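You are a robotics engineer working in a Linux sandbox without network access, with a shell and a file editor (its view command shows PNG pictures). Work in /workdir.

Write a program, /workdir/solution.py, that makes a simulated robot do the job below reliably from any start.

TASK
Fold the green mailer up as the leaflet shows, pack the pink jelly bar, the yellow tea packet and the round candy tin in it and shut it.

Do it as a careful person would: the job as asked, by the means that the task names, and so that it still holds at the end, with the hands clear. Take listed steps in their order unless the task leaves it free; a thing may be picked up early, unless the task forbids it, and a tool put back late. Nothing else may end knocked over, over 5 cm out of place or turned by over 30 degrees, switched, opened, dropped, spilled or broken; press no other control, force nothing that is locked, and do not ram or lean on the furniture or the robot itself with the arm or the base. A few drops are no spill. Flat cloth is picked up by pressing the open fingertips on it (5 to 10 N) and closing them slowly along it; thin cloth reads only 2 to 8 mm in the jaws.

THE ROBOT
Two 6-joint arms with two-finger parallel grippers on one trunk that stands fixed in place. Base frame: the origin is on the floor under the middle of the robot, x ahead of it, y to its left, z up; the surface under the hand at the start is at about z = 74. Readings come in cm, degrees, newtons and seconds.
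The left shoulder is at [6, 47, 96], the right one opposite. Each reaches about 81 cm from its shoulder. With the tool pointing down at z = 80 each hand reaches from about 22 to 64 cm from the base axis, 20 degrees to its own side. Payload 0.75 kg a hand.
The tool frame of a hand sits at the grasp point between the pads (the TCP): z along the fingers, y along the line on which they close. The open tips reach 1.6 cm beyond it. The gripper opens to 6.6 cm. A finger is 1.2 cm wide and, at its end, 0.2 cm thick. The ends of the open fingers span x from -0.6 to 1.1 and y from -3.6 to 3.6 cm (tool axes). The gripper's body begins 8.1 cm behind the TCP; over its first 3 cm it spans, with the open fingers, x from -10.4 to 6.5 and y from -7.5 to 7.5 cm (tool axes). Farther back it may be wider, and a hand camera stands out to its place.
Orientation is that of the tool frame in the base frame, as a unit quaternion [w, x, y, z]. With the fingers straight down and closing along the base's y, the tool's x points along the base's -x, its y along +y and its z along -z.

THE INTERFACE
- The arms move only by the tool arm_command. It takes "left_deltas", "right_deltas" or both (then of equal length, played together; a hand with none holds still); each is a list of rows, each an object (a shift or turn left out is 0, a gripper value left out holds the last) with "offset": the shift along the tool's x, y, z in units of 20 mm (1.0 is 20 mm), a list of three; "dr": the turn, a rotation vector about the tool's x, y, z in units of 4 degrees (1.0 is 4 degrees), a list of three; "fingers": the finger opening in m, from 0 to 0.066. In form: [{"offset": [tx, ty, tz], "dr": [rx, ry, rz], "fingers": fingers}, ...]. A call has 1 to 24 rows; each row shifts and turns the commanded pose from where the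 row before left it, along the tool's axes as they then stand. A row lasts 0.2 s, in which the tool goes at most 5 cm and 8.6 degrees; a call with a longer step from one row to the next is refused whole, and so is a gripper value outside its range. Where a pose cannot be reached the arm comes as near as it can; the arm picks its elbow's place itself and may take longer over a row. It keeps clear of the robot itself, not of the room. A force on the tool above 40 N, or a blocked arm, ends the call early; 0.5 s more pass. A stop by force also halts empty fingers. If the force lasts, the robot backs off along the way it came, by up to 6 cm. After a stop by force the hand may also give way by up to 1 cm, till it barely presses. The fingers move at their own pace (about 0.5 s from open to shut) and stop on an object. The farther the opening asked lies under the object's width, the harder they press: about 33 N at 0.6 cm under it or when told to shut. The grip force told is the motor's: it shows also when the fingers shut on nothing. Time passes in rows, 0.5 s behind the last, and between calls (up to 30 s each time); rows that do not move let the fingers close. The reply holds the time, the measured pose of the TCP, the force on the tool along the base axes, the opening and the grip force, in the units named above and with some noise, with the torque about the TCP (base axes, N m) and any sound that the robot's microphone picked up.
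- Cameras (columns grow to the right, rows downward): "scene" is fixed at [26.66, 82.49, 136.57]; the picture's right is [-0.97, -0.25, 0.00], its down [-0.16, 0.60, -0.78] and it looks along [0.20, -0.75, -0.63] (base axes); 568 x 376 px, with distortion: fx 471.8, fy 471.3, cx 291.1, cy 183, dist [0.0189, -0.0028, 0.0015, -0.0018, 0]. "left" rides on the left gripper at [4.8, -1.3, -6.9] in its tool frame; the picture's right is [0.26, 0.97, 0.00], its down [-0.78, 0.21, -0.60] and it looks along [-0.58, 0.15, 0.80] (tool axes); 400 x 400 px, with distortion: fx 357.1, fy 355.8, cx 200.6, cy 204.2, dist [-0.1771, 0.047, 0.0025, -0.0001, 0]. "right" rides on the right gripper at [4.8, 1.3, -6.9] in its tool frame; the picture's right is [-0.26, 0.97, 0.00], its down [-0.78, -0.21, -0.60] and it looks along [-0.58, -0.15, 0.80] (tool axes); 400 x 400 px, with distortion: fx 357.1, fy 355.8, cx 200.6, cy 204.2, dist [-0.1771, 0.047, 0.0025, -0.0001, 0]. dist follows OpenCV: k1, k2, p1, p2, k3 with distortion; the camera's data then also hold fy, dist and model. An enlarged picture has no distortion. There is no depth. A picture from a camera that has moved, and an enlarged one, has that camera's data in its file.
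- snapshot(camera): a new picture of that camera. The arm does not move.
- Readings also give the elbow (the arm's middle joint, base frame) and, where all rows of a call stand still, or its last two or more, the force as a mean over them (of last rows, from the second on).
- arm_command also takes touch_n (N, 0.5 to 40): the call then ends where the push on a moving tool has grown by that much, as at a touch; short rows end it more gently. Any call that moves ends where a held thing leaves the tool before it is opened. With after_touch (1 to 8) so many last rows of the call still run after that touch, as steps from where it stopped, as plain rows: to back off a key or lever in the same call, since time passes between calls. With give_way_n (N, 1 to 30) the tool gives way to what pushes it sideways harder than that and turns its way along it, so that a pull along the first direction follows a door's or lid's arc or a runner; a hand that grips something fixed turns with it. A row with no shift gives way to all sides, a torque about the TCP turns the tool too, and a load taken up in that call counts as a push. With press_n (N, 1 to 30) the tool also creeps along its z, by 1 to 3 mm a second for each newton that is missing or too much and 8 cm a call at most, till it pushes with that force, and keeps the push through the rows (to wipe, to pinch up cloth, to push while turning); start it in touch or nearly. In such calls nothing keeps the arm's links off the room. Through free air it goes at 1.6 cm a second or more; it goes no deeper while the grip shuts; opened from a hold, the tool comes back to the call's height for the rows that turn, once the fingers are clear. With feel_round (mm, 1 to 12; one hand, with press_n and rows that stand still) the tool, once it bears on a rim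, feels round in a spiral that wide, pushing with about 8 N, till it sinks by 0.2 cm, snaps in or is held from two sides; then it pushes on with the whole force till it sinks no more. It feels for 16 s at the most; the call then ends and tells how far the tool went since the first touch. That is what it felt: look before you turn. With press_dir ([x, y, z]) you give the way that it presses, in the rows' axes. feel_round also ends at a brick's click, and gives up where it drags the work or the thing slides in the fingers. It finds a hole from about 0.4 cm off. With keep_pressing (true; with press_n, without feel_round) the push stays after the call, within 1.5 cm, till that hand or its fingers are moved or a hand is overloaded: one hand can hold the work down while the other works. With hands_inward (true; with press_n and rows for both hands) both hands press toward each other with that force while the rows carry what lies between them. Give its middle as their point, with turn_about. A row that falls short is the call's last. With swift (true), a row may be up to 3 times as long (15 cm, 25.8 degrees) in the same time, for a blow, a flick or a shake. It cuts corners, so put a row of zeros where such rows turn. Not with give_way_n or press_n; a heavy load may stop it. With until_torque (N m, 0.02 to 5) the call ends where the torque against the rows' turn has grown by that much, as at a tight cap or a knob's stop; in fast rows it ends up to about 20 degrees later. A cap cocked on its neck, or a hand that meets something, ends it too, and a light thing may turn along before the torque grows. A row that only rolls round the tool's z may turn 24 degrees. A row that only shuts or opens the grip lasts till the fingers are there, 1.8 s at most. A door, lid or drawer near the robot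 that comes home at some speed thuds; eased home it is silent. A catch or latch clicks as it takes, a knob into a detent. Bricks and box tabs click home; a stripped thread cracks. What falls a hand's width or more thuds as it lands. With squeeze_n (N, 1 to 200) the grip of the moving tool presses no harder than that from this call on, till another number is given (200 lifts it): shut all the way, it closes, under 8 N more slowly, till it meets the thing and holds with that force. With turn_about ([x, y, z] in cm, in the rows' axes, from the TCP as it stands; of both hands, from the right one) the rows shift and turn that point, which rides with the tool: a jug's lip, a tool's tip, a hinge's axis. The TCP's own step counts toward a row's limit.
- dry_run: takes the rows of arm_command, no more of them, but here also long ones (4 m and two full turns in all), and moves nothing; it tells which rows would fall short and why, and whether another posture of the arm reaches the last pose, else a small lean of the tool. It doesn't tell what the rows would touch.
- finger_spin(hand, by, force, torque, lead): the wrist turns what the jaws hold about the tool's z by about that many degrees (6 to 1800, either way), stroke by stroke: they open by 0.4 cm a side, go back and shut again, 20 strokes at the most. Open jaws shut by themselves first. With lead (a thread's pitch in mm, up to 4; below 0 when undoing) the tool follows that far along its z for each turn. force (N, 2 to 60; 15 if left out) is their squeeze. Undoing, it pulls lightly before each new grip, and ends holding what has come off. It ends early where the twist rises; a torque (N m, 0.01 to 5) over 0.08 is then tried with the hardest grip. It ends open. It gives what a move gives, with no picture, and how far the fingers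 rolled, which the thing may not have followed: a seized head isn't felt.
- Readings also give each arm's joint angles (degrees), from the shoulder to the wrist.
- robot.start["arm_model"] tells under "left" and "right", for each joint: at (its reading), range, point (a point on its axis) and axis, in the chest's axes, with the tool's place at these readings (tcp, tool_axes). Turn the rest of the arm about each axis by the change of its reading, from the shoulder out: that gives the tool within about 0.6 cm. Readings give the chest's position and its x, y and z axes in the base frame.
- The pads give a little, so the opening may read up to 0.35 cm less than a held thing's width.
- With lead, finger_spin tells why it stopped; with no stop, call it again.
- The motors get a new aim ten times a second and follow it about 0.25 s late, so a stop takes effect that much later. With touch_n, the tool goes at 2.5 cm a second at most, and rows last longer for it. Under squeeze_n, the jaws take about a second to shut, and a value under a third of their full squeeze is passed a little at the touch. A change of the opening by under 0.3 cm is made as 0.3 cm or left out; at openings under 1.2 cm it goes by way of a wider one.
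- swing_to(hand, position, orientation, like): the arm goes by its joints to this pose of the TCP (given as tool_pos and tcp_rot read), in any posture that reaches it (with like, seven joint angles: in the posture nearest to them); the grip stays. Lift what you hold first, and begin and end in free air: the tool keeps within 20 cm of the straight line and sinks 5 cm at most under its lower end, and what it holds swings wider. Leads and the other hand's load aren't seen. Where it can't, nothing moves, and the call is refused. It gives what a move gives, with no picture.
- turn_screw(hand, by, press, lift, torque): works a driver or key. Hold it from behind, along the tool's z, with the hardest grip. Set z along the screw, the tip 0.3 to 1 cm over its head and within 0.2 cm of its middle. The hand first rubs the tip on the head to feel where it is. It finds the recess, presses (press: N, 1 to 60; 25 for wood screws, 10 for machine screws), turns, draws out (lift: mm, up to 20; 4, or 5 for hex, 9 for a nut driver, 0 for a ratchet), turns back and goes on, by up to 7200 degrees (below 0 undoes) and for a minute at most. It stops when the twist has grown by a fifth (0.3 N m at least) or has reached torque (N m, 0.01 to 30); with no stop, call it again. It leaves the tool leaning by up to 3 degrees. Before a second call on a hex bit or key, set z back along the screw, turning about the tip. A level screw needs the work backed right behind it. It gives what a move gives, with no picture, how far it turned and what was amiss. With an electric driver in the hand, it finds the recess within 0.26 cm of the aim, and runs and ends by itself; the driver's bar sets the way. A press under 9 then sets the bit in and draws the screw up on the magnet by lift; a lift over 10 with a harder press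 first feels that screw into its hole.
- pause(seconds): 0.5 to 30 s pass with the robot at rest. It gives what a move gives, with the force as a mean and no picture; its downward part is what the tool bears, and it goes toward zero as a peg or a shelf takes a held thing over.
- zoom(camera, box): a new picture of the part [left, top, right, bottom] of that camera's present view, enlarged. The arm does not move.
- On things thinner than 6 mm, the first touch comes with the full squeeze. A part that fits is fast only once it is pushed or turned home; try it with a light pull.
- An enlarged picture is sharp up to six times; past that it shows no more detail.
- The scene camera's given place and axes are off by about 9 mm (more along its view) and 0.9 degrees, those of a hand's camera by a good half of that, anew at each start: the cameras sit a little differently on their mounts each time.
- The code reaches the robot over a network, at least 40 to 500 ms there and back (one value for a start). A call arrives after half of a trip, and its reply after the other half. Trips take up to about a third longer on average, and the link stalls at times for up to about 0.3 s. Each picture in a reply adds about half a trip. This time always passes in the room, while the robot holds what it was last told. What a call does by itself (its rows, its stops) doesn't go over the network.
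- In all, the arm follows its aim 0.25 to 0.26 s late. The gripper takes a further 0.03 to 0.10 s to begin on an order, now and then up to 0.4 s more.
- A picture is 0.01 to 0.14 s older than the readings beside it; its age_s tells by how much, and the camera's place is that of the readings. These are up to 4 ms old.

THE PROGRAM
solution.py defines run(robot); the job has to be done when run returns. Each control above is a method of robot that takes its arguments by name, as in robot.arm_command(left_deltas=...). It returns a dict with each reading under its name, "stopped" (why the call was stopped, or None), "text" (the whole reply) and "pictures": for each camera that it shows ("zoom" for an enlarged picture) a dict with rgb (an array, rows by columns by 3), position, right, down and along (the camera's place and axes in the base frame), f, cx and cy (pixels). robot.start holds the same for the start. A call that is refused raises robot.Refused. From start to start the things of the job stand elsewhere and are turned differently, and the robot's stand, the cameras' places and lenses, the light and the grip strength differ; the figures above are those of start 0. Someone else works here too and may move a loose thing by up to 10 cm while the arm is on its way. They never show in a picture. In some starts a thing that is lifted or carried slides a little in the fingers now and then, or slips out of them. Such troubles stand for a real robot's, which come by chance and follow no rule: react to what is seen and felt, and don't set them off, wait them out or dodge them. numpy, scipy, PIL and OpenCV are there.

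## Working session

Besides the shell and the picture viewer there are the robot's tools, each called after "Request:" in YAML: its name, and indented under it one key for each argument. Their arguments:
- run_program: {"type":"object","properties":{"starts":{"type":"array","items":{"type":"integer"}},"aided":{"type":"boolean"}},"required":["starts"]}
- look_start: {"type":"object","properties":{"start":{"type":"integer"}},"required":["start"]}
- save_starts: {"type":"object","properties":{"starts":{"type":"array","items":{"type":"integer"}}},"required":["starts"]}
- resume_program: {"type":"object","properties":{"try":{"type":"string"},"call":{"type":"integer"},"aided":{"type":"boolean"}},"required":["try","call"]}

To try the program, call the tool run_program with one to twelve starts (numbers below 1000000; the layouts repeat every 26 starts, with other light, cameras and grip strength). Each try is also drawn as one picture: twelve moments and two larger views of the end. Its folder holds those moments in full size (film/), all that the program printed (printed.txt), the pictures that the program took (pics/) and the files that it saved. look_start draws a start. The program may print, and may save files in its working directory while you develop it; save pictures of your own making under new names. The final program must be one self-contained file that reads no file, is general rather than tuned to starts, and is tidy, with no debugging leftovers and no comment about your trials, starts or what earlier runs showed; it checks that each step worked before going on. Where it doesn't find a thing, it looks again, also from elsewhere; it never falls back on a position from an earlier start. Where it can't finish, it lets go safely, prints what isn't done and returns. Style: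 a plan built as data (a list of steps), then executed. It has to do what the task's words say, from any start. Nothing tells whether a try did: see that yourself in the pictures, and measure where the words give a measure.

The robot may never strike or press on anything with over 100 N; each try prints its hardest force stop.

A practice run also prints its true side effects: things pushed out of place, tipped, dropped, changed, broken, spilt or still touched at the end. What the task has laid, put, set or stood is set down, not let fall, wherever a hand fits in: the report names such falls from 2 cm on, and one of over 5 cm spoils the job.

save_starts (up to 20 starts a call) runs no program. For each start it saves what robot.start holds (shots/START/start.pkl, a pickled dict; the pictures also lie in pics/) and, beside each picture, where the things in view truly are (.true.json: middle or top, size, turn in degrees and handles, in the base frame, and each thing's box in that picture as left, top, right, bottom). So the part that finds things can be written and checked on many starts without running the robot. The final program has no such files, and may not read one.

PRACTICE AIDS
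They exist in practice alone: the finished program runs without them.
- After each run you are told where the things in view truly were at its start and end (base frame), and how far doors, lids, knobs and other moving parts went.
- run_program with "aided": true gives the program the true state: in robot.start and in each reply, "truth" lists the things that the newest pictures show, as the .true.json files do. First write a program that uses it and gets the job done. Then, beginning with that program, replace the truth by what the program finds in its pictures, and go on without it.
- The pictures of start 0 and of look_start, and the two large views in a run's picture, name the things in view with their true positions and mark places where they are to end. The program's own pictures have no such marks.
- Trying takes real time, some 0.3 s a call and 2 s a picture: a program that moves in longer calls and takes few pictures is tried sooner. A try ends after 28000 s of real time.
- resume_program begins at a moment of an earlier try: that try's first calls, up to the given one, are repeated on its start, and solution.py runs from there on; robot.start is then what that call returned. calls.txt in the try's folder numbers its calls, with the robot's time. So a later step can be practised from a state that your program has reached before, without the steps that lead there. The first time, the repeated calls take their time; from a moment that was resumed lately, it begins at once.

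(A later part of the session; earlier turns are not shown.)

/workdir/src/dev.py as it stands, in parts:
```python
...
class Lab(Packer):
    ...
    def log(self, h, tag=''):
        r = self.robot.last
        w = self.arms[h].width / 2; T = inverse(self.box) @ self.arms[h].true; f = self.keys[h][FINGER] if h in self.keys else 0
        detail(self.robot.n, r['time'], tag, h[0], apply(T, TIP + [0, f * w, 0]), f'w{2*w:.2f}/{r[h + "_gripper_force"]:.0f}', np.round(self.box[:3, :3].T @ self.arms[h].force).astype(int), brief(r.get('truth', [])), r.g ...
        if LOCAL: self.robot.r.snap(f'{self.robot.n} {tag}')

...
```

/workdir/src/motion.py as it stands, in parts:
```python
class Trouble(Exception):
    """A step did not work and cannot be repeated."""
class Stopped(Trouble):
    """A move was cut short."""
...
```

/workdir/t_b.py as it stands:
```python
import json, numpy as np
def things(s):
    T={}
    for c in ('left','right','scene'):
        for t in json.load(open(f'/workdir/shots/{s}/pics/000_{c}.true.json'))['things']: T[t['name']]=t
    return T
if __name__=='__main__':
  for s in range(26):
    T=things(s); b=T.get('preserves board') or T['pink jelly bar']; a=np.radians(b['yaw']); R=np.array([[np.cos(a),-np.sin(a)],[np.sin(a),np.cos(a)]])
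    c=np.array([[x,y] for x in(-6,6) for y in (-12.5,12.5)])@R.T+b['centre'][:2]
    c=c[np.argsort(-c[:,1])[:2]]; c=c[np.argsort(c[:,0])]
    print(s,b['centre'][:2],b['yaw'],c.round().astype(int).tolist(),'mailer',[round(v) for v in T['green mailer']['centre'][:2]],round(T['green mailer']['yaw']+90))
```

Request:
run_program:
  starts: [0,6,17,1,3,7,14,21,22,4]
  aided: true

```text
start 0: the program ran to its end; ended at 806 s after 360 calls; force stops 6, the hardest at 40 N; side effects: none; picture: runs/061_start0/film.png
truly, at the start (base frame, cm): green mailer middle [44.8, 21.1, 74.1], turned -78.0 degrees; pink jelly bar middle [45.3, -14.3, 75.8], turned -87.0 degrees; green mailer inside top [45.2, 21.1, 74.3], turned -78.0 degrees; yellow tea packet middle [52.9, -13.9, 75.8], turned -87.0 degrees; round candy tin middle [36.9, -14.7, 75.8], turned -87.0 degrees; green mailer front wall middle [37.0, 19.3, 74.1], turned to -0.0 degrees (shut 90.0, open 0.0); green mailer left front ear middle [34.9, 29.3, 74.1], turned to -0.0 degrees (shut 90.0, open 0.0); green mailer left outer wall middle [42.4, 32.0, 74.1], turned to -0.0 degrees (shut 90.0, open 0.0); green mailer left wall top middle [41.7, 35.2, 74.1], turned to -0.0 degrees (shut 90.0, open 0.0); preserves board middle [44.7, -14.3, 74.4], turned -87.0 degrees; green mailer left inner wall middle [41.0, 38.3, 74.1], turned to -0.0 degrees (shut 90.0, open 0.0); green mailer back wall middle [52.7, 22.8, 74.1], turned to -0.0 degrees (shut 90.0, open 0.0); green mailer left back ear middle [50.3, 32.8, 74.1], turned to 0.0 degrees (shut 90.0, open 0.0); green mailer right front ear middle [39.3, 9.3, 74.1], turned to -0.0 degrees (shut 90.0, open 0.0); green mailer right outer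 wall middle [47.2, 10.1, 74.1], turned to -0.0 degrees (shut 90.0, open 0.0); green mailer right wall top middle [47.9, 6.9, 74.1], turned to -0.0 degrees (shut 90.0, open 0.0)
truly, at the end (base frame, cm): green mailer middle [50.1, 2.8, 74.1], turned -89.0 degrees; pink jelly bar middle [45.3, -14.3, 75.8], turned -87.0 degrees; green mailer inside top [50.5, 2.8, 74.3], turned -89.0 degrees; yellow tea packet middle [52.9, -13.9, 75.8], turned -87.0 degrees; round candy tin middle [36.9, -14.7, 75.8], turned -87.0 degrees; preserves board middle [44.7, -14.3, 74.4], turned -87.0 degrees; green mailer right wall top middle [50.2, -5.2, 80.0], turned to 81.3 degrees (shut 90.0, open 0.0); green mailer right front ear middle [47.2, -5.3, 77.0], turned to 89.4 degrees (shut 90.0, open 0.0); green mailer right lid wing middle [56.6, -6.4, 84.8], turned to 0.8 degrees (shut 90.0, open 0.0); green mailer right outer wall middle [50.2, -5.6, 77.1], turned to 89.6 degrees (shut 90.0, open 0.0); green mailer right inner wall middle [50.2, -4.8, 77.2], turned to 97.9 degrees (shut 90.0, open 0.0); green mailer right back ear middle [53.1, -5.1, 76.9], turned to 89.4 degrees (shut 90.0, open 0.0); green mailer front wall middle [44.8, 2.7, 77.0], turned to 87.9 degrees (shut 90.0, open 0.0)
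truly, parts that move: green mailer front wall turns from 90 (shut) to 0 (open) degrees: -0 at the start, -0 to 135.1 on the way, 87.9 at the end; green mailer left front ear turns from 90 (shut) to 0 (open) degrees: -0 at the start, -1.3 to 172 on the way, 90 at the end; green mailer left outer wall turns from 90 (shut) to 0 (open) degrees: -0 at the start, -0 to 90 on the way, 49.3 at the end; green mailer left wall top turns from 90 (shut) to 0 (open) degrees: -0 at the start, -0.1 to 104.7 on the way, 58.5 at the end; green mailer left inner wall turns from 90 (shut) to 0 (open) degrees: -0 at the start, -0.7 to 25.9 on the way, 10.8 at the end; green mailer back wall turns from 90 (shut) to 0 (open) degrees: -0 at the start, -0 to 160 on the way, 89.5 at the end; green mailer left back ear turns from 90 (shut) to 0 (open) degrees: 0 at the start, -38.8 to 0.3 on the way, -38.8 at the end; green mailer right front ear turns from 90 (shut) to 0 (open) degrees: -0 at the start, -1.3 to 167.8 on the way, 89.4 at the end

start 6: the program ran to its end; ended at 1162 s after 553 calls; force stops 0; side effects: none; picture: runs/061_start6/film.png
truly, at the start (base frame, cm): green mailer middle [32.1, 3.1, 74.1], turned -98.0 degrees; pink jelly bar middle [38.9, -23.8, 75.8], turned -78.0 degrees; green mailer inside top [32.5, 3.0, 74.3], turned -98.0 degrees; yellow tea packet middle [46.3, -22.3, 75.8], turned -78.0 degrees; round candy tin middle [30.6, -25.5, 75.8], turned -78.0 degrees; preserves board middle [38.3, -24.0, 74.4], turned -78.0 degrees; green mailer back wall middle [40.1, 2.0, 74.1], turned to -0.0 degrees (shut 90.0, open 0.0); green mailer left back ear middle [41.3, 12.1, 74.1], turned to 0.0 degrees (shut 90.0, open 0.0);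 green mailer front wall middle [24.2, 4.2, 74.1], turned to -0.0 degrees (shut 90.0, open 0.0); green mailer left outer wall middle [33.6, 14.2, 74.1], turned to -0.0 degrees (shut 90.0, open 0.0); green mailer right inner wall middle [29.7, -14.4, 74.1], turned to -0.0 degrees (shut 90.0, open 0.0); green mailer right back ear middle [38.5, -8.1, 74.1], turned to 0.0 degrees (shut 90.0, open 0.0); green mailer right outer wall middle [30.6, -8.1, 74.1], turned to -0.0 degrees (shut 90.0, open 0.0); green mailer lid middle [47.9, 0.9, 74.1], turned to -0.0 degrees (shut 90.0, open 0.0); green mailer left wall top middle [34.1, 17.4, 74.1], turned to -0.0 degrees (shut 90.0, open 0.0); green mailer left front ear middle [25.7, 14.3, 74.1], turned to -0.0 degrees (shut 90.0, open 0.0)
truly, at the end (base frame, cm): green mailer middle [29.7, 3.0, 74.1], turned -69.0 degrees; pink jelly bar middle [29.1, 6.9, 75.2], turned -153.0 degrees; yellow tea packet middle [32.3, 0.9, 75.2], turned -159.0 degrees; round candy tin middle [31.3, 3.8, 77.0], turned 86.0 degrees; preserves board middle [38.3, -24.0, 74.4], turned -78.0 degrees; green mailer right wall top middle [32.6, -4.4, 80.0], turned to 80.0 degrees (shut 90.0, open 0.0); green mailer right front ear middle [29.9, -5.5, 76.9], turned to 89.5 degrees (shut 90.0, open 0.0); green mailer right outer wall middle [32.7, -4.8, 77.1], turned to 89.6 degrees (shut 90.0, open 0.0); green mailer right inner wall middle [32.5, -4.1, 77.3], turned to 99.2 degrees (shut 90.0, open 0.0); green mailer tuck flap middle [31.7, 3.8, 90.8], turned to 65.6 degrees (shut 90.0, open 0.0); green mailer lid middle [34.3, 4.8, 84.9], turned to 4.2 degrees (shut 90.0, open 0.0); green mailer front wall middle [24.9, 1.2, 77.0], turned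 to 89.7 degrees (shut 90.0, open 0.0); green mailer left lid wing middle [29.6, 11.9, 84.8], turned to 57.9 degrees (shut 90.0, open 0.0); green mailer back wall middle [34.6, 4.9, 77.1], turned to 89.7 degrees (shut 90.0, open 0.0); green mailer left wall top middle [26.8, 10.5, 79.9], turned to 94.8 degrees (shut 90.0, open 0.0)
truly, parts that move: green mailer back wall turns from 90 (shut) to 0 (open) degrees: -0 at the start, -0 to 153.9 on the way, 89.7 at the end; green mailer left back ear turns from 90 (shut) to 0 (open) degrees: 0 at the start, -22 to 169.6 on the way, 89.4 at the end; green mailer front wall turns from 90 (shut) to 0 (open) degrees: -0 at the start, -0 to 137.8 on the way, 89.7 at the end; green mailer left outer wall turns from 90 (shut) to 0 (open) degrees: -0 at the start, -0.7 to 90.4 on the way, 89.5 at the end; green mailer right inner wall turns from 90 (shut) to 0 (open) degrees: -0 at the start, -0 to 110.6 on the way, 99.2 at the end; green mailer right back ear turns from 90 (shut) to 0 (open) degrees: 0 at the start, -45.9 to 167.1 on the way, 89.4 at the end; green mailer right outer wall turns from 90 (shut) to 0 (open) degrees: -0 at the start, -0.2 to 90.4 on the way, 89.6 at the end; green mailer lid turns from 90 (shut) to 0 (open) degrees: -0 at the start, -34.6 to 26.6 on the way, 4.2 at the end

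start 17: the program ran to its end; ended at 603 s after 295 calls; force stops 2, the hardest at 40 N; side effects: none; picture: runs/061_start17/film.png
truly, at the start (base frame, cm): green mailer middle [32.2, 21.2, 74.1], turned -63.0 degrees; pink jelly bar middle [40.0, -9.1, 75.8], turned -85.0 degrees; green mailer inside top [32.6, 21.4, 74.3], turned -63.0 degrees; yellow tea packet middle [47.6, -8.5, 75.8], turned -85.0 degrees; round candy tin middle [31.6, -9.8, 75.8], turned -85.0 degrees; preserves board middle [39.4, -9.2, 74.4], turned -85.0 degrees; green mailer back wall middle [39.4, 24.8, 74.1], turned to -0.0 degrees (shut 90.0, open 0.0); green mailer right back ear middle [43.9, 15.6, 74.1], turned to 0.0 degrees (shut 90.0, open 0.0); green mailer right outer wall middle [37.3, 11.1, 74.1], turned to -0.0 degrees (shut 90.0, open 0.0); green mailer right inner wall middle [40.2, 5.5, 74.1], turned to -0.0 degrees (shut 90.0, open 0.0); green mailer front wall middle [25.1, 17.6, 74.1], turned to -0.0 degrees (shut 90.0, open 0.0); green mailer right wall top middle [38.8, 8.3, 74.1], turned to -0.0 degrees (shut 90.0, open 0.0); green mailer lid middle [46.4, 28.4, 74.1], turned to -0.0 degrees (shut 90.0, open 0.0); green mailer right front ear middle [29.8, 8.5, 74.1], turned to -0.0 degrees (shut 90.0, open 0.0); green mailer left back ear middle [34.6, 33.9, 74.1], turned to 0.0 degrees (shut 90.0, open 0.0); green mailer left outer wall middle [27.1, 31.2, 74.1], turned to -0.0 degrees (shut 90.0, open 0.0)
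truly, at the end (base frame, cm): green mailer middle [29.6, 24.0, 74.1], turned -63.0 degrees; pink jelly bar middle [40.0, -9.1, 75.8], turned -85.0 degrees; yellow tea packet middle [47.6, -8.5, 75.8], turned -85.0 degrees; round candy tin middle [31.6, -9.8, 75.8], turned -85.0 degrees; green mailer left lid wing middle [31.0, 35.2, 84.9], turned to 11.2 degrees (shut 90.0, open 0.0); green mailer left inner wall middle [21.5, 39.6, 74.2], turned to -0.0 degrees (shut 90.0, open 0.0); green mailer left back ear middle [29.9, 35.7, 76.9], turned to -1.1 degrees (shut 90.0, open 0.0); green mailer left wall top middle [23.0, 36.8, 74.2], turned to 0.0 degrees (shut 90.0, open 0.0); green mailer tuck flap middle [36.6, 27.6, 92.3], turned to 0.0 degrees (shut 90.0, open 0.0); green mailer left outer wall middle [24.4, 34.0, 74.2], turned to 0.0 degrees (shut 90.0, open 0.0); green mailer left front ear middle [19.4, 30.2, 76.7], turned to 1.1 degrees (shut 90.0, open 0.0); green mailer lid middle [35.6, 27.1, 84.8], turned to 1.4 degrees (shut 90.0, open 0.0); green mailer back wall middle [34.6, 26.6, 77.0], turned to 80.7 degrees (shut 90.0, open 0.0); preserves board middle [39.4, -9.2, 74.4], turned -85.0 degrees; green mailer front wall middle [24.0, 21.1, 76.8], turned to 65.6 degrees (shut 90.0, open 0.0); green mailer right lid wing middle [39.9, 18.9, 84.9], turned to 0.2 degrees (shut 90.0, open 0.0)
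truly, parts that move: green mailer back wall turns from 90 (shut) to 0 (open) degrees: -0 at the start, -0 to 138.6 on the way, 80.7 at the end; green mailer right back ear turns from 90 (shut) to 0 (open) degrees: 0 at the start, -4.5 to 0.3 on the way, -4.5 at the end; green mailer right outer wall turns from 90 (shut) to 0 (open) degrees: -0 at the start, -0.8 to 1.4 on the way, 0.1 at the end; green mailer right inner wall turns from 90 (shut) to 0 (open) degrees: -0 at the start, -0 to 0.9 on the way, 0.6 at the end; green mailer front wall turns from 90 (shut) to 0 (open) degrees: -0 at the start, -0 to 137.8 on the way, 65.6 at the end; green mailer right wall top turns from 90 (shut) to 0 (open) degrees: -0 at the start, -0.8 to 0.5 on the way, -0.7 at the end; green mailer lid turns from 90 (shut) to 0 (open) degrees: -0 at the start, -0.1 to 11.7 on the way, 1.4 at the end; green mailer right front ear turns from 90 (shut) to 0 (open) degrees: -0 at the start, -4.9 to 0.2 on the way, -0.5 at the end

start 1: the program ran to its end; ended at 358 s after 168 calls; force stops 2, the hardest at 40 N; side effects: none; picture: runs/061_start1/film.png
truly, at the start (base frame, cm): green mailer middle [32.7, 6.1, 74.1], turned -99.0 degrees; pink jelly bar middle [41.6, -24.5, 75.8], turned -90.0 degrees; green mailer inside top [33.1, 6.1, 74.3], turned -99.0 degrees; yellow tea packet middle [49.2, -24.5, 75.8], turned -90.0 degrees; round candy tin middle [33.2, -24.5, 75.8], turned -90.0 degrees; preserves board middle [41.0, -24.5, 74.4], turned -90.0 degrees; green mailer front wall middle [24.8, 7.5, 74.1], turned to -0.0 degrees (shut 90.0, open 0.0); green mailer right front ear middle [23.2, -2.7, 74.1], turned to -0.0 degrees (shut 90.0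, open 0.0); green mailer right outer wall middle [30.8, -5.0, 74.1], turned to -0.0 degrees (shut 90.0, open 0.0); green mailer back wall middle [40.6, 4.8, 74.1], turned to -0.0 degrees (shut 90.0, open 0.0); green mailer right wall top middle [30.3, -8.1, 74.1], turned to -0.0 degrees (shut 90.0, open 0.0); green mailer right back ear middle [38.8, -5.2, 74.1], turned to 0.0 degrees (shut 90.0, open 0.0); green mailer left front ear middle [26.6, 17.5, 74.1], turned to -0.0 degrees (shut 90.0, open 0.0); green mailer left outer wall middle [34.5, 17.2, 74.1], turned to -0.0 degrees (shut 90.0, open 0.0); green mailer right inner wall middle [29.8, -11.2, 74.1], turned to -0.0 degrees (shut 90.0, open 0.0); green mailer left back ear middle [42.2, 15.0, 74.1], turned to 0.0 degrees (shut 90.0, open 0.0)
truly, at the end (base frame, cm): green mailer middle [33.9, 11.2, 74.2], turned -71.0 degrees; pink jelly bar middle [41.6, -24.5, 75.8], turned -90.0 degrees; green mailer inside top [34.3, 11.3, 74.3], turned -71.0 degrees; yellow tea packet middle [49.2, -24.5, 75.8], turned -90.0 degrees; round candy tin middle [33.2, -24.5, 75.8], turned -90.0 degrees; preserves board middle [41.0, -24.5, 74.4], turned -90.0 degrees; green mailer left inner wall middle [28.2, 27.9, 74.2], turned to -0.1 degrees (shut 90.0, open 0.0); green mailer left wall top middle [29.2, 24.9, 74.2], turned to 0.2 degrees (shut 90.0, open 0.0); green mailer right inner wall middle [39.6, -5.5, 74.2], turned to 0.0 degrees (shut 90.0, open 0.0); green mailer left outer wall middle [30.3, 21.8, 74.2], turned to 0.0 degrees (shut 90.0, open 0.0); green mailer left back ear middle [38.1, 23.4, 74.2], turned to 0.6 degrees (shut 90.0, open 0.0); green mailer right front ear middle [29.8, -1.1, 74.5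], turned to 0.1 degrees (shut 90.0, open 0.0); green mailer right wall top middle [38.6, -2.5, 74.2], turned to 0.3 degrees (shut 90.0, open 0.0); green mailer left front ear middle [23.1, 18.3, 74.5], turned to 0.3 degrees (shut 90.0, open 0.0); green mailer left lid wing middle [46.0, 25.2, 74.2], turned to 0.4 degrees (shut 90.0, open 0.0); green mailer right outer wall middle [37.6, 0.6, 74.2], turned to 0.2 degrees (shut 90.0, open 0.0)
truly, parts that move: green mailer front wall turns from 90 (shut) to 0 (open) degrees: -0 at the start, -0 to 6.2 on the way, 6.1 at the end; green mailer right front ear turns from 90 (shut) to 0 (open) degrees: -0 at the start, -0 to 0.1 on the way, 0.1 at the end; green mailer right outer wall turns from 90 (shut) to 0 (open) degrees: -0 at the start, -0 to 0.6 on the way, 0.2 at the end; green mailer back wall turns from 90 (shut) to 0 (open) degrees: -0 at the start, -0 to 0.2 on the way, 0 at the end; green mailer right wall top turns from 90 (shut) to 0 (open) degrees: -0 at the start, -0 to 0.5 on the way, 0.3 at the end; green mailer right back ear turns from 90 (shut) to 0 (open) degrees: 0 at the start, 0 to 0.1 on the way, 0.1 at the end; green mailer left front ear turns from 90 (shut) to 0 (open) degrees: -0 at the start, -0 to 0.3 on the way, 0.3 at the end; green mailer left outer wall turns from 90 (shut) to 0 (open) degrees: -0 at the start, -0 to 0.7 on the way, 0 at the end

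start 3: the program ran to its end; ended at 550 s after 248 calls; force stops 1, the hardest at 40 N; side effects: none; picture: runs/061_start3/film.png
truly, at the start (base frame, cm): green mailer middle [37.0, 21.5, 74.1], turned -79.0 degrees; pink jelly bar middle [49.7, -9.5, 75.8], turned 112.0 degrees; green mailer inside top [37.4, 21.6, 74.3], turned -79.0 degrees; yellow tea packet middle [42.7, -12.3, 75.8], turned 112.0 degrees; round candy tin middle [57.5, -6.3, 75.8], turned 112.0 degrees; green mailer right inner wall middle [40.3, 4.2, 74.1], turned to -0.0 degrees (shut 90.0, open 0.0); preserves board middle [50.3, -9.2, 74.4], turned 112.0 degrees; green mailer front wall middle [29.1, 20.0, 74.1], turned to -0.0 degrees (shut 90.0, open 0.0); green mailer right front ear middle [31.2, 10.0, 74.1], turned to -0.0 degrees (shut 90.0, open 0.0); green mailer right wall top middle [39.7, 7.3, 74.1], turned to -0.0 degrees (shut 90.0, open 0.0); green mailer right outer wall middle [39.1, 10.5, 74.1], turned to -0.0 degrees (shut 90.0, open 0.0); green mailer left front ear middle [27.3, 30.1, 74.1], turned to -0.0 degrees (shut 90.0, open 0.0); green mailer back wall middle [44.9, 23.0, 74.1], turned to -0.0 degrees (shut 90.0, open 0.0); green mailer right back ear middle [46.7, 12.9, 74.1], turned to 0.0 degrees (shut 90.0, open 0.0); green mailer left outer wall middle [34.9, 32.6, 74.1], turned to -0.0 degrees (shut 90.0, open 0.0); green mailer left wall top middle [34.3, 35.7, 74.1], turned to -0.0 degrees (shut 90.0, open 0.0)
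truly, at the end (base frame, cm): green mailer middle [37.6, 16.8, 74.2], turned -105.0 degrees; pink jelly bar middle [49.7, -9.5, 75.8], turned 112.0 degrees; green mailer inside top [37.9, 16.7, 74.3], turned -105.0 degrees; yellow tea packet middle [42.7, -12.3, 75.8], turned 112.0 degrees; round candy tin middle [57.5, -6.3, 75.8], turned 112.0 degrees; green mailer left front ear middle [34.3, 28.3, 76.7], turned to -0.8 degrees (shut 90.0, open 0.0); green mailer left inner wall middle [42.2, 33.8, 74.2], turned to -0.1 degrees (shut 90.0, open 0.0); green mailer left wall top middle [41.3, 30.8, 74.2], turned to -0.1 degrees (shut 90.0, open 0.0); green mailer left lid wing middle [44.3, 24.6, 85.0], turned to 10.9 degrees (shut 90.0, open 0.0); green mailer left outer wall middle [40.5, 27.7, 74.2], turned to 0.1 degrees (shut 90.0, open 0.0); green mailer front wall middle [31.6, 18.4, 76.8], turned to 68.8 degrees (shut 90.0, open 0.0); green mailer right inner wall middle [33.0, -0.2, 74.1], turned to 0.4 degrees (shut 90.0, open 0.0); preserves board middle [50.3, -9.2, 74.4], turned 112.0 degrees; green mailer left back ear middle [46.1, 24.8, 76.9], turned to -29.8 degrees (shut 90.0, open 0.0); green mailer tuck flap middle [42.0, 15.6, 92.5], turned to -1.3 degrees (shut 90.0, open 0.0); green mailer right lid wing middle [39.8, 6.6, 85.0], turned to 0.2 degrees (shut 90.0, open 0.0)
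truly, parts that move: green mailer right inner wall turns from 90 (shut) to 0 (open) degrees: -0 at the start, -0 to 1 on the way, 0.4 at the end; green mailer front wall turns from 90 (shut) to 0 (open) degrees: -0 at the start, -0 to 136.8 on the way, 68.8 at the end; green mailer right front ear turns from 90 (shut) to 0 (open) degrees: -0 at the start, -3.4 to 0.1 on the way, -0.8 at the end; green mailer right wall top turns from 90 (shut) to 0 (open) degrees: -0 at the start, -0.7 to 0.9 on the way, -0.5 at the end; green mailer right outer wall turns from 90 (shut) to 0 (open) degrees: -0 at the start, -0.6 to 0.8 on the way, 0 at the end; green mailer left front ear turns from 90 (shut) to 0 (open) degrees: -0 at the start, -3.4 to 0.1 on the way, -0.8 at the end; green mailer back wall turns from 90 (shut) to 0 (open) degrees: -0 at the start, -0 to 157.3 on the way, 91.2 at the end; green mailer right back ear turns from 90 (shut) to 0 (open) degrees: 0 at the start, -58.8 to 0.4 on the way, -29.8 at the end

start 7: the program ran to its end; ended at 871 s after 426 calls; force stops 0; side effects: none; picture: runs/061_start7/film.png
truly, at the start (base frame, cm): green mailer middle [38.7, 10.1, 74.1], turned -57.0 degrees; pink jelly bar middle [43.5, -21.8, 75.8], turned 93.0 degrees; green mailer inside top [39.1, 10.3, 74.3], turned -57.0 degrees; yellow tea packet middle [35.9, -22.2, 75.8], turned 93.0 degrees; round candy tin middle [51.8, -21.4, 75.8], turned 93.0 degrees; preserves board middle [44.1, -21.8, 74.4], turned 93.0 degrees; green mailer front wall middle [32.0, 5.7, 74.1], turned to -0.0 degrees (shut 90.0, open 0.0); green mailer left front ear middle [26.5, 14.4, 74.1], turned to -0.0 degrees (shut 90.0, open 0.0); green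 mailer left outer wall middle [32.6, 19.5, 74.1], turned to -0.0 degrees (shut 90.0, open 0.0); green mailer left wall top middle [30.9, 22.3, 74.1], turned to -0.0 degrees (shut 90.0, open 0.0); green mailer back wall middle [45.5, 14.5, 74.1], turned to -0.0 degrees (shut 90.0, open 0.0); green mailer left back ear middle [39.8, 23.0, 74.1], turned to 0.0 degrees (shut 90.0, open 0.0); green mailer right front ear middle [37.7, -2.8, 74.1], turned to -0.0 degrees (shut 90.0, open 0.0); green mailer left inner wall middle [29.1, 24.9, 74.1], turned to -0.0 degrees (shut 90.0, open 0.0); green mailer right outer wall middle [44.9, 0.7, 74.1], turned to -0.0 degrees (shut 90.0, open 0.0); green mailer right inner wall middle [48.3, -4.7, 74.1], turned to -0.0 degrees (shut 90.0, open 0.0)
truly, at the end (base frame, cm): preserves board middle [44.0, -21.8, 74.4], turned 93.0 degrees; green mailer right wall top middle [40.5, -1.9, 80.0], turned to 80.4 degrees (shut 90.0, open 0.0); green mailer right outer wall middle [40.7, -2.2, 77.1], turned to 89.6 degrees (shut 90.0, open 0.0); green mailer right inner wall middle [40.3, -1.6, 77.2], turned to 98.8 degrees (shut 90.0, open 0.0); green mailer front wall middle [32.0, 2.4, 77.0], turned to 89.1 degrees (shut 90.0, open 0.0); green mailer tuck flap middle [32.3, 2.6, 76.9], turned to 88.2 degrees (shut 90.0, open 0.0); green mailer lid middle [36.5, 5.0, 79.7], turned to 91.3 degrees (shut 90.0, open 0.0); green mailer left wall top middle [32.5, 12.0, 80.0], turned to 80.4 degrees (shut 90.0, open 0.0)
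truly, parts that move: green mailer front wall turns from 90 (shut) to 0 (open) degrees: -0 at the start, -0 to 139.7 on the way, 89.1 at the end; green mailer left front ear turns from 90 (shut) to 0 (open) degrees: -0 at the start, -8 to 169.6 on the way, 89.4 at the end; green mailer left outer wall turns from 90 (shut) to 0 (open) degrees: -0 at the start, -3.6 to 90.4 on the way, 89.6 at the end; green mailer left wall top turns from 90 (shut) to 0 (open) degrees: -0 at the start, -0 to 99.2 on the way, 80.4 at the end; green mailer back wall turns from 90 (shut) to 0 (open) degrees: -0 at the start, -0 to 158.6 on the way, 91.3 at the end; green mailer left back ear turns from 90 (shut) to 0 (open) degrees: 0 at the start, -31.9 to 168.6 on the way, 89.5 at the end; green mailer right front ear turns from 90 (shut) to 0 (open) degrees: -0 at the start, -8 to 167.4 on the way, 89.4 at the end; green mailer left inner wall turns from 90 (shut) to 0 (open) degrees: -0 at the start, -0.1 to 111 on the way, 98.8 at the end

start 14: the program ran to its end; ended at 1067 s after 520 calls; force stops 2, the hardest at 40 N; side effects: none; picture: runs/061_start14/film.png
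truly, at the start (base frame, cm): green mailer middle [36.7, 11.2, 74.1], turned -81.0 degrees; pink jelly bar middle [44.5, -26.6, 75.8], turned 71.0 degrees; green mailer inside top [37.1, 11.3, 74.3], turned -81.0 degrees; yellow tea packet middle [37.4, -24.0, 75.8], turned 71.0 degrees; round candy tin middle [52.5, -29.4, 75.8], turned 71.0 degrees; green mailer front wall middle [28.7, 9.9, 74.1], turned to -0.0 degrees (shut 90.0, open 0.0); green mailer right outer wall middle [38.5, 0.1, 74.1], turned to -0.0 degrees (shut 90.0, open 0.0); green mailer right front ear middle [30.5, -0.1, 74.1], turned to -0.0 degrees (shut 90.0, open 0.0); green mailer back wall middle [44.6, 12.5, 74.1], turned to -0.0 degrees (shut 90.0, open 0.0); green mailer right wall top middle [39.0, -3.1, 74.1], turned to -0.0 degrees (shut 90.0, open 0.0); green mailer right back ear middle [46.1, 2.4, 74.1], turned to 0.0 degrees (shut 90.0, open 0.0); green mailer left front ear middle [27.2, 20.1, 74.1], turned to -0.0 degrees (shut 90.0, open 0.0); green mailer left outer wall middle [34.8, 22.3, 74.1], turned to -0.0 degrees (shut 90.0, open 0.0); green mailer right inner wall middle [39.5, -6.2, 74.1], turned to -0.0 degrees (shut 90.0, open 0.0); green mailer left back ear middle [42.8, 22.6, 74.1], turned to 0.0 degrees (shut 90.0, open 0.0); green mailer left wall top middle [34.3, 25.5, 74.1], turned to -0.0 degrees (shut 90.0, open 0.0)
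truly, at the end (base frame, cm): preserves board middle [45.1, -26.8, 74.4], turned 71.0 degrees; green mailer right wall top middle [39.7, -4.0, 80.0], turned to 79.9 degrees (shut 90.0, open 0.0); green mailer right front ear middle [37.1, -5.4, 76.9], turned to 89.4 degrees (shut 90.0, open 0.0); green mailer right outer wall middle [39.8, -4.3, 77.1], turned to 89.6 degrees (shut 90.0, open 0.0); green mailer right inner wall middle [39.5, -3.6, 77.3], turned to 99.3 degrees (shut 90.0, open 0.0); green mailer right lid wing middle [39.3, -3.2, 77.6], turned to 91.5 degrees (shut 90.0, open 0.0); green mailer front wall middle [31.2, 0.4, 77.0], turned to 89.1 degrees (shut 90.0, open 0.0); green mailer tuck flap middle [31.4, 0.6, 76.9], turned to 88.2 degrees (shut 90.0, open 0.0); green mailer lid middle [35.7, 3.0, 79.7], turned to 91.4 degrees (shut 90.0, open 0.0); green mailer back wall middle [40.1, 5.5, 77.1], turned to 91.3 degrees (shut 90.0, open 0.0)
truly, parts that move: green mailer front wall turns from 90 (shut) to 0 (open) degrees: -0 at the start, -0 to 136.8 on the way, 89.1 at the end; green mailer right outer wall turns from 90 (shut) to 0 (open) degrees: -0 at the start, -0.7 to 90.4 on the way, 89.6 at the end; green mailer right front ear turns from 90 (shut) to 0 (open) degrees: -0 at the start, -3.3 to 170.2 on the way, 89.4 at the end; green mailer back wall turns from 90 (shut) to 0 (open) degrees: -0 at the start, -0 to 159.5 on the way, 91.3 at the end; green mailer right wall top turns from 90 (shut) to 0 (open) degrees: -0 at the start, -0.8 to 98.9 on the way, 79.9 at the end; green mailer right back ear turns from 90 (shut) to 0 (open) degrees: 0 at the start, -65.2 to 167.9 on the way, 89.5 at the end; green mailer left front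 ear turns from 90 (shut) to 0 (open) degrees: -0 at the start, -3.3 to 169.3 on the way, 89.4 at the end; green mailer left outer wall turns from 90 (shut) to 0 (open) degrees: -0 at the start, -0.6 to 90.4 on the way, 89.6 at the end

start 21: the program ran to its end; ended at 606 s after 328 calls; force stops 2, the hardest at 40 N; side effects: none; picture: runs/061_start21/film.png
truly, at the start (base frame, cm): green mailer middle [38.9, 12.0, 74.1], turned -67.0 degrees; pink jelly bar middle [41.5, -23.4, 75.8], turned -107.0 degrees; green mailer inside top [39.3, 12.1, 74.3], turned -67.0 degrees; yellow tea packet middle [48.8, -25.6, 75.8], turned -107.0 degrees; round candy tin middle [33.5, -20.8, 75.8], turned -107.0 degrees; green mailer front wall middle [31.5, 8.9, 74.1], turned to -0.0 degrees (shut 90.0, open 0.0); green mailer left front ear middle [27.6, 18.4, 74.1], turned to -0.0 degrees (shut 90.0, open 0.0); green mailer right front ear middle [35.6, -0.5, 74.1], turned to -0.0 degrees (shut 90.0, open 0.0); green mailer left outer wall middle [34.5, 22.4, 74.1], turned to -0.0 degrees (shut 90.0, open 0.0); preserves board middle [41.0, -23.2, 74.4], turned -107.0 degrees; green mailer right outer wall middle [43.3, 1.6, 74.1], turned to -0.0 degrees (shut 90.0, open 0.0); green mailer back wall middle [46.3, 15.1, 74.1], turned to -0.0 degrees (shut 90.0, open 0.0); green mailer left wall top middle [33.3, 25.3, 74.1], turned to -0.0 degrees (shut 90.0, open 0.0); green mailer right wall top middle [44.5, -1.4, 74.1], turned to -0.0 degrees (shut 90.0, open 0.0); green mailer left back ear middle [42.2, 24.5, 74.1], turned to 0.0 degrees (shut 90.0, open 0.0); green mailer right back ear middle [50.2, 5.6, 74.1], turned to 0.0 degrees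 (shut 90.0, open 0.0)
truly, at the end (base frame, cm): green mailer middle [47.8, 14.0, 74.1], turned -105.0 degrees; pink jelly bar middle [41.5, -23.4, 75.8], turned -107.0 degrees; green mailer inside top [48.2, 13.9, 74.3], turned -105.0 degrees; yellow tea packet middle [48.8, -25.6, 75.8], turned -107.0 degrees; round candy tin middle [33.5, -20.8, 75.8], turned -107.0 degrees; preserves board middle [41.0, -23.2, 74.4], turned -107.0 degrees; green mailer right inner wall middle [43.2, -3.1, 74.2], turned to 0.5 degrees (shut 90.0, open 0.0); green mailer left front ear middle [46.1, 22.8, 77.5], turned to 87.1 degrees (shut 90.0, open 0.0); green mailer left inner wall middle [52.4, 31.0, 74.3], turned to 0.4 degrees (shut 90.0, open 0.0); green mailer left wall top middle [51.6, 28.0, 74.2], turned to 0.7 degrees (shut 90.0, open 0.0); green mailer right wall top middle [44.1, 0.0, 74.2], turned to -0.6 degrees (shut 90.0, open 0.0); green mailer left outer wall middle [50.7, 24.8, 74.2], turned to 0.3 degrees (shut 90.0, open 0.0); green mailer right lid wing middle [51.9, 3.2, 84.9], turned to 1.0 degrees (shut 90.0, open 0.0); green mailer right front ear middle [40.2, 5.6, 77.1], turned to 23.9 degrees (shut 90.0, open 0.0); green mailer front wall middle [41.9, 15.6, 76.9], turned to 70.5 degrees (shut 90.0, open 0.0)
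truly, parts that move: green mailer front wall turns from 90 (shut) to 0 (open) degrees: -0 at the start, -0 to 139.6 on the way, 70.5 at the end; green mailer left front ear turns from 90 (shut) to 0 (open) degrees: -0 at the start, -8 to 167.9 on the way, 87.1 at the end; green mailer right front ear turns from 90 (shut) to 0 (open) degrees: -0 at the start, -8 to 63 on the way, 23.9 at the end; green mailer left outer wall turns from 90 (shut) to 0 (open) degrees: -0 at the start, -0.6 to 0.6 on the way, 0.3 at the end; green mailer right outer wall turns from 90 (shut) to 0 (open) degrees: -0 at the start, -0.2 to 1.6 on the way, 0.2 at the end; green mailer back wall turns from 90 (shut) to 0 (open) degrees: -0 at the start, -2.5 to 151.5 on the way, 81.3 at the end; green mailer left wall top turns from 90 (shut) to 0 (open) degrees: -0 at the start, -0.1 to 0.9 on the way, 0.7 at the end; green mailer right wall top turns from 90 (shut) to 0 (open) degrees: -0 at the start, -0.8 to 1 on the way, -0.6 at the end

start 22: the program ran to its end; ended at 1049 s after 450 calls; force stops 0; side effects: none; picture: runs/061_start22/film.png
truly, at the start (base frame, cm): green mailer middle [29.1, 9.3, 74.1], turned -122.0 degrees; pink jelly bar middle [36.6, -19.5, 75.8], turned -90.0 degrees; green mailer inside top [29.4, 9.1, 74.3], turned -122.0 degrees; yellow tea packet middle [44.2, -19.5, 75.8], turned -90.0 degrees; round candy tin middle [28.2, -19.5, 75.8], turned -90.0 degrees; preserves board middle [36.0, -19.5, 74.4], turned -90.0 degrees; green mailer right lid wing middle [37.6, -7.1, 74.1], turned to 0.0 degrees (shut 90.0, open 0.0); green mailer right outer wall middle [23.1, -0.2, 74.1], turned to -0.0 degrees (shut 90.0, open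 0.0); green mailer back wall middle [35.9, 5.0, 74.1], turned to -0.0 degrees (shut 90.0, open 0.0); green mailer front wall middle [22.3, 13.6, 74.1], turned to -0.0 degrees (shut 90.0, open 0.0); green mailer right back ear middle [30.3, -3.6, 74.1], turned to 0.0 degrees (shut 90.0, open 0.0); green mailer right wall top middle [21.3, -2.9, 74.1], turned to -0.0 degrees (shut 90.0, open 0.0); green mailer left outer wall middle [35.1, 18.8, 74.1], turned to -0.0 degrees (shut 90.0, open 0.0); green mailer right inner wall middle [19.6, -5.6, 74.1], turned to -0.0 degrees (shut 90.0, open 0.0); green mailer left back ear middle [41.3, 13.7, 74.1], turned to 0.0 degrees (shut 90.0, open 0.0); green mailer left front ear middle [27.9, 22.2, 74.1], turned to -0.0 degrees (shut 90.0, open 0.0)
truly, at the end (base frame, cm): green mailer middle [37.1, 4.8, 74.1], turned -59.0 degrees; napkin middle [36.1, 67.0, 75.6], its own corners [[27.4, 71.1, 74.5], [38.9, 75.6, 74.6], [41.9, 60.7, 77.3], [34.6, 57.8, 74.4]], 37% lying open; preserves board middle [36.0, -19.5, 74.4], turned -90.0 degrees; green mailer right front ear middle [38.7, -3.6, 76.9], turned to 89.5 degrees (shut 90.0, open 0.0); green mailer right wall top middle [41.2, -2.1, 80.0], turned to 79.2 degrees (shut 90.0, open 0.0); green mailer right outer wall middle [41.4, -2.4, 77.1], turned to 89.6 degrees (shut 90.0, open 0.0); green mailer right inner wall middle [41.0, -1.8, 77.3], turned to 99.9 degrees (shut 90.0, open 0.0); green mailer right lid wing middle [40.8, -1.2, 77.7], turned to 93.4 degrees (shut 90.0, open 0.0); green mailer front wall middle [32.7, 2.1, 77.0], turned to 89.2 degrees (shut 90.0, open 0.0); green mailer tuck flap middle [32.9, 2.3, 77.0], turned to 88.6 degrees (shut 90.0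, open 0.0); green mailer lid middle [37.1, 4.8, 79.8], turned to 91.0 degrees (shut 90.0, open 0.0); green mailer left wall top middle [33.0, 11.7, 80.0], turned to 80.5 degrees (shut 90.0, open 0.0)
truly, parts that move: green mailer right lid wing turns from 90 (shut) to 0 (open) degrees: 0 at the start, -2.1 to 172 on the way, 93.4 at the end; green mailer right outer wall turns from 90 (shut) to 0 (open) degrees: -0 at the start, -0.3 to 90.4 on the way, 89.6 at the end; green mailer back wall turns from 90 (shut) to 0 (open) degrees: -0 at the start, -0 to 154.3 on the way, 91.2 at the end; green mailer front wall turns from 90 (shut) to 0 (open) degrees: -0 at the start, -0 to 140 on the way, 89.2 at the end; green mailer right back ear turns from 90 (shut) to 0 (open) degrees: 0 at the start, -47.3 to 167.5 on the way, 89.5 at the end; green mailer right wall top turns from 90 (shut) to 0 (open) degrees: -0 at the start, -0.7 to 98.6 on the way, 79.2 at the end; green mailer left outer wall turns from 90 (shut) to 0 (open) degrees: -0 at the start, -2.3 to 90.4 on the way, 89.6 at the end; green mailer right inner wall turns from 90 (shut) to 0 (open) degrees: -0 at the start, -0 to 111.7 on the way, 99.9 at the end

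start 4: the program ran to its end; ended at 544 s after 247 calls; force stops 2, the hardest at 40 N; side effects: none; picture: runs/061_start4/film.png
truly, at the start (base frame, cm): green mailer middle [38.6, 15.4, 74.1], turned -78.0 degrees; pink jelly bar middle [43.7, -19.2, 75.8], turned -87.0 degrees; green mailer inside top [39.0, 15.5, 74.3], turned -78.0 degrees; yellow tea packet middle [51.2, -18.8, 75.8], turned -87.0 degrees; round candy tin middle [35.3, -19.6, 75.8], turned -87.0 degrees; preserves board middle [43.1, -19.2, 74.4], turned -87.0 degrees; green mailer right inner wall middle [42.2, -1.8, 74.1], turned to -0.0 degrees (shut 90.0, open 0.0); green mailer front wall middle [30.7, 13.8, 74.1], turned to -0.0 degrees (shut 90.0, open 0.0); green mailer right wall top middle [41.5, 1.2, 74.1], turned to -0.0 degrees (shut 90.0, open 0.0); green mailer right front ear middle [32.9, 3.8, 74.1], turned to -0.0 degrees (shut 90.0, open 0.0); green mailer left front ear middle [28.8, 23.9, 74.1], turned to -0.0 degrees (shut 90.0, open 0.0); green mailer right outer wall middle [40.9, 4.4, 74.1], turned to -0.0 degrees (shut 90.0, open 0.0); green mailer left outer wall middle [36.3, 26.4, 74.1], turned to -0.0 degrees (shut 90.0, open 0.0); green mailer back wall middle [46.5, 17.1, 74.1], turned to -0.0 degrees (shut 90.0, open 0.0); green mailer left wall top middle [35.7, 29.6, 74.1], turned to -0.0 degrees (shut 90.0, open 0.0); green mailer right back ear middle [48.4, 7.0, 74.1], turned to 0.0 degrees (shut 90.0, open 0.0)
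truly, at the end (base frame, cm): green mailer middle [38.7, 11.1, 74.1], turned -83.0 degrees; pink jelly bar middle [43.7, -19.2, 75.8], turned -87.0 degrees; green mailer inside top [39.1, 11.2, 74.3], turned -83.0 degrees; yellow tea packet middle [51.2, -18.8, 75.8], turned -87.0 degrees; round candy tin middle [35.3, -19.6, 75.8], turned -87.0 degrees; preserves board middle [43.1, -19.2, 74.4], turned -87.0 degrees; green mailer left inner wall middle [36.6, 28.6, 74.2], turned to -0.0 degrees (shut 90.0, open 0.0); green mailer left wall top middle [37.0, 25.5, 74.2], turned to -0.0 degrees (shut 90.0, open 0.0); green mailer right inner wall middle [40.8, -6.4, 74.2], turned to 0.5 degrees (shut 90.0, open 0.0); green mailer left front ear middle [31.2, 20.5, 76.6], turned to -0.6 degrees (shut 90.0, open 0.0); green mailer left lid wing middle [42.7, 20.9, 85.0], turned to 10.8 degrees (shut 90.0, open 0.0); green mailer right front ear middle [33.6, 0.2, 76.6], turned to -0.6 degrees (shut 90.0, open 0.0); green mailer left outer wall middle [37.4, 22.3, 74.2], turned to 0.2 degrees (shut 90.0, open 0.0); green mailer right wall top middle [40.5, -3.3, 74.2], turned to -0.5 degrees (shut 90.0, open 0.0); green mailer right lid wing middle [45.3, 2.5, 85.0], turned to 0.4 degrees (shut 90.0, open 0.0); green mailer left back ear middle [43.6, 21.8, 76.9], turned to -23.1 degrees (shut 90.0, open 0.0)
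truly, parts that move: green mailer right inner wall turns from 90 (shut) to 0 (open) degrees: -0 at the start, -0 to 1 on the way, 0.5 at the end; green mailer front wall turns from 90 (shut) to 0 (open) degrees: -0 at the start, -0 to 138.8 on the way, 64.7 at the end; green mailer right wall top turns from 90 (shut) to 0 (open) degrees: -0 at the start, -0.7 to 0.8 on the way, -0.5 at the end; green mailer right front ear turns from 90 (shut) to 0 (open) degrees: -0 at the start, -6.6 to 0.2 on the way, -0.6 at the end; green mailer left front ear turns from 90 (shut) to 0 (open) degrees: -0 at the start, -6.6 to -0 on the way, -0.6 at the end; green mailer right outer wall turns from 90 (shut) to 0 (open) degrees: -0 at the start, -0.3 to 0.8 on the way, 0.1 at the end; green mailer left outer wall turns from 90 (shut) to 0 (open) degrees: -0 at the start, -0 to 0.6 on the way, 0.2 at the end; green mailer back wall turns from 90 (shut) to 0 (open) degrees: -0 at the start, -0 to 154.4 on the way, 87.7 at the end
```

```bash
cd /workdir
cat > s.sh <<'E'
#!/bin/bash
# s.sh RUN [width]: troubles and retries of each start
for d in /workdir/runs/$1*; do echo "## ${d##*/} $(grep -c '^[0-9]' $d/log.txt) steps $(grep '^[0-9]' $d/log.txt | tail -1 | grep -o 't=.*cpu=[0-9]*')"; grep -v -E '^(miss|found|end)| x1 ' $d/log.txt | sed "s/Stopped('stopped in row \([0-9]*\) (\(.\)[a-z]* hand): the force on the tool passed.*n[o]* \[/40N \2 row \1 [/; s/Trouble(//; s/'//g; s/ t=.*cpu=[0-9]*//; s/the //g; s/, play, follow//; s/\[verify, verify\]//; s/  */ /g" | cut -c1-${2:-130}; done
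E
chmod +x s.sh; ./s.sh 061
```

```text
## 061_start0 12 steps t=790 cpu=25
 ! 296 Stopped(stopped in row 7 (left hand): force on tool passed its limit at 40 N (readings are from after stop) (hand on other 
 ! 314 Stopped(stopped in row 8 (left hand): force on tool passed its limit at 40 N (readings are from after stop) (hand on other 
 ! 332 Stopped(stopped in row 7 (left hand): force on tool passed its limit at 40 N (readings are from after stop) (hand on other 
 ! 351 40N l row 8 [roll_side]
11 [287] roll left side wall in a FAILED [49 3 0] lo=49 lt=57 li=4
## 061_start1 2 steps t=346 cpu=16
 ! 83 right hand does not reach) [start_front, flick, play]
 ! 111 40N r row 2 [start_front, flick, follow]
 ! 137 front panel stands at 3 degrees) 
 ! 161 40N r row 2 [start_front, flick, follow]
1 [53] start front walls fold FAILED [34 11 18] f=4
## 061_start14 21 steps t=1056 cpu=38
 ! 66 40N r row 2 [start_front, flick, follow]
 ! 84 40N r row 2 [start_front, flick, follow]
1 [54] start front walls fold x3 [38 14 11] f=19
 ! 244 Stopped(a hand fell short) [fold_ears, grip, take]
6 [237] fold right ears in x2 [ 47 9 -13] rfe=89 rbe=88
 ! 414 candy tin is not in hand) [pack, check_held]
14 [397] pack candy tin x2 [ 41 -5 -11] 
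## 061_start17 5 steps t=592 cpu=24
 ! 75 40N r row 2 [start_front, flick, follow]
 ! 104 40N r row 2 [start_front, flick, follow]
1 [53] start front walls fold x3 [34 20 13] f=25
 ! 202 right hand does not reach) [crease_back, play, travel]
 ! 231 right hand does not reach) [crease_back, play, travel]
 ! 260 right hand does not reach) [crease_back, play, travel]
 ! 289 right hand does not reach) [crease_back, play, travel]
4 [181] fold back wall up FAILED [37 18 -3] b=138
## 061_start21 7 steps t=596 cpu=24
 ! 77 40N r row 2 [start_front, flick, follow]
 ! 95 40N r row 2 [start_front, flick, follow]
1 [54] start front walls fold x3 [37 16 11] f=27
 ! 257 right front ear panel stands at 20 degrees) 
 ! 288 right front ear panel stands at 23 degrees) 
 ! 306 right front ear panel stands at 24 degrees) 
 ! 324 right front ear panel stands at 24 degrees) 
6 [231] fold right ears in FAILED [ 47 14 -13] rfe=24 rbe=90
## 061_start22 21 steps t=1037 cpu=31
## 061_start3 6 steps t=541 cpu=19
 ! 85 front panel stands at 7 degrees) 
 ! 109 40N r row 2 [start_front, flick, follow]
1 [55] start front walls fold x3 [39 18 2] f=27
 ! 229 right hand does not reach) [fold_ears, grip, make_room]
 ! 234 right hand does not reach) [fold_ears, grip, make_room]
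 ! 239 right hand does not reach) [fold_ears, grip, make_room]
 ! 244 right hand does not reach) [fold_ears, grip, make_room]
5 [229] fold left ears in FAILED [ 38 17 -15] lbe=-4
## 061_start4 6 steps t=534 cpu=22
 ! 64 40N r row 2 [start_front, flick, follow]
 ! 94 40N r row 2 [start_front, flick, follow]
1 [53] start front walls fold x3 [37 17 10] f=27
 ! 224 Stopped(a hand fell short) [fold_ears, grip, make_room]
 ! 232 left hand does not reach) [fold_ears, grip, make_room]
 ! 237 left hand does not reach) [fold_ears, grip, make_room]
 ! 242 left hand does not reach) [fold_ears, grip, make_room]
5 [217] fold left ears in FAILED [39 11 7] lbe=-23
## 061_start6 21 steps t=1152 cpu=38
 ! 442 lid panel stands at 3 degrees) 
 ! 478 lid panel stands at 3 degrees) 
 ! 514 lid panel stands at 4 degrees) 
 ! 550 lid panel stands at 4 degrees) 
20 [422] shut lid FAILED [30 3 21] l=4
## 061_start7 21 steps t=860 cpu=29
```

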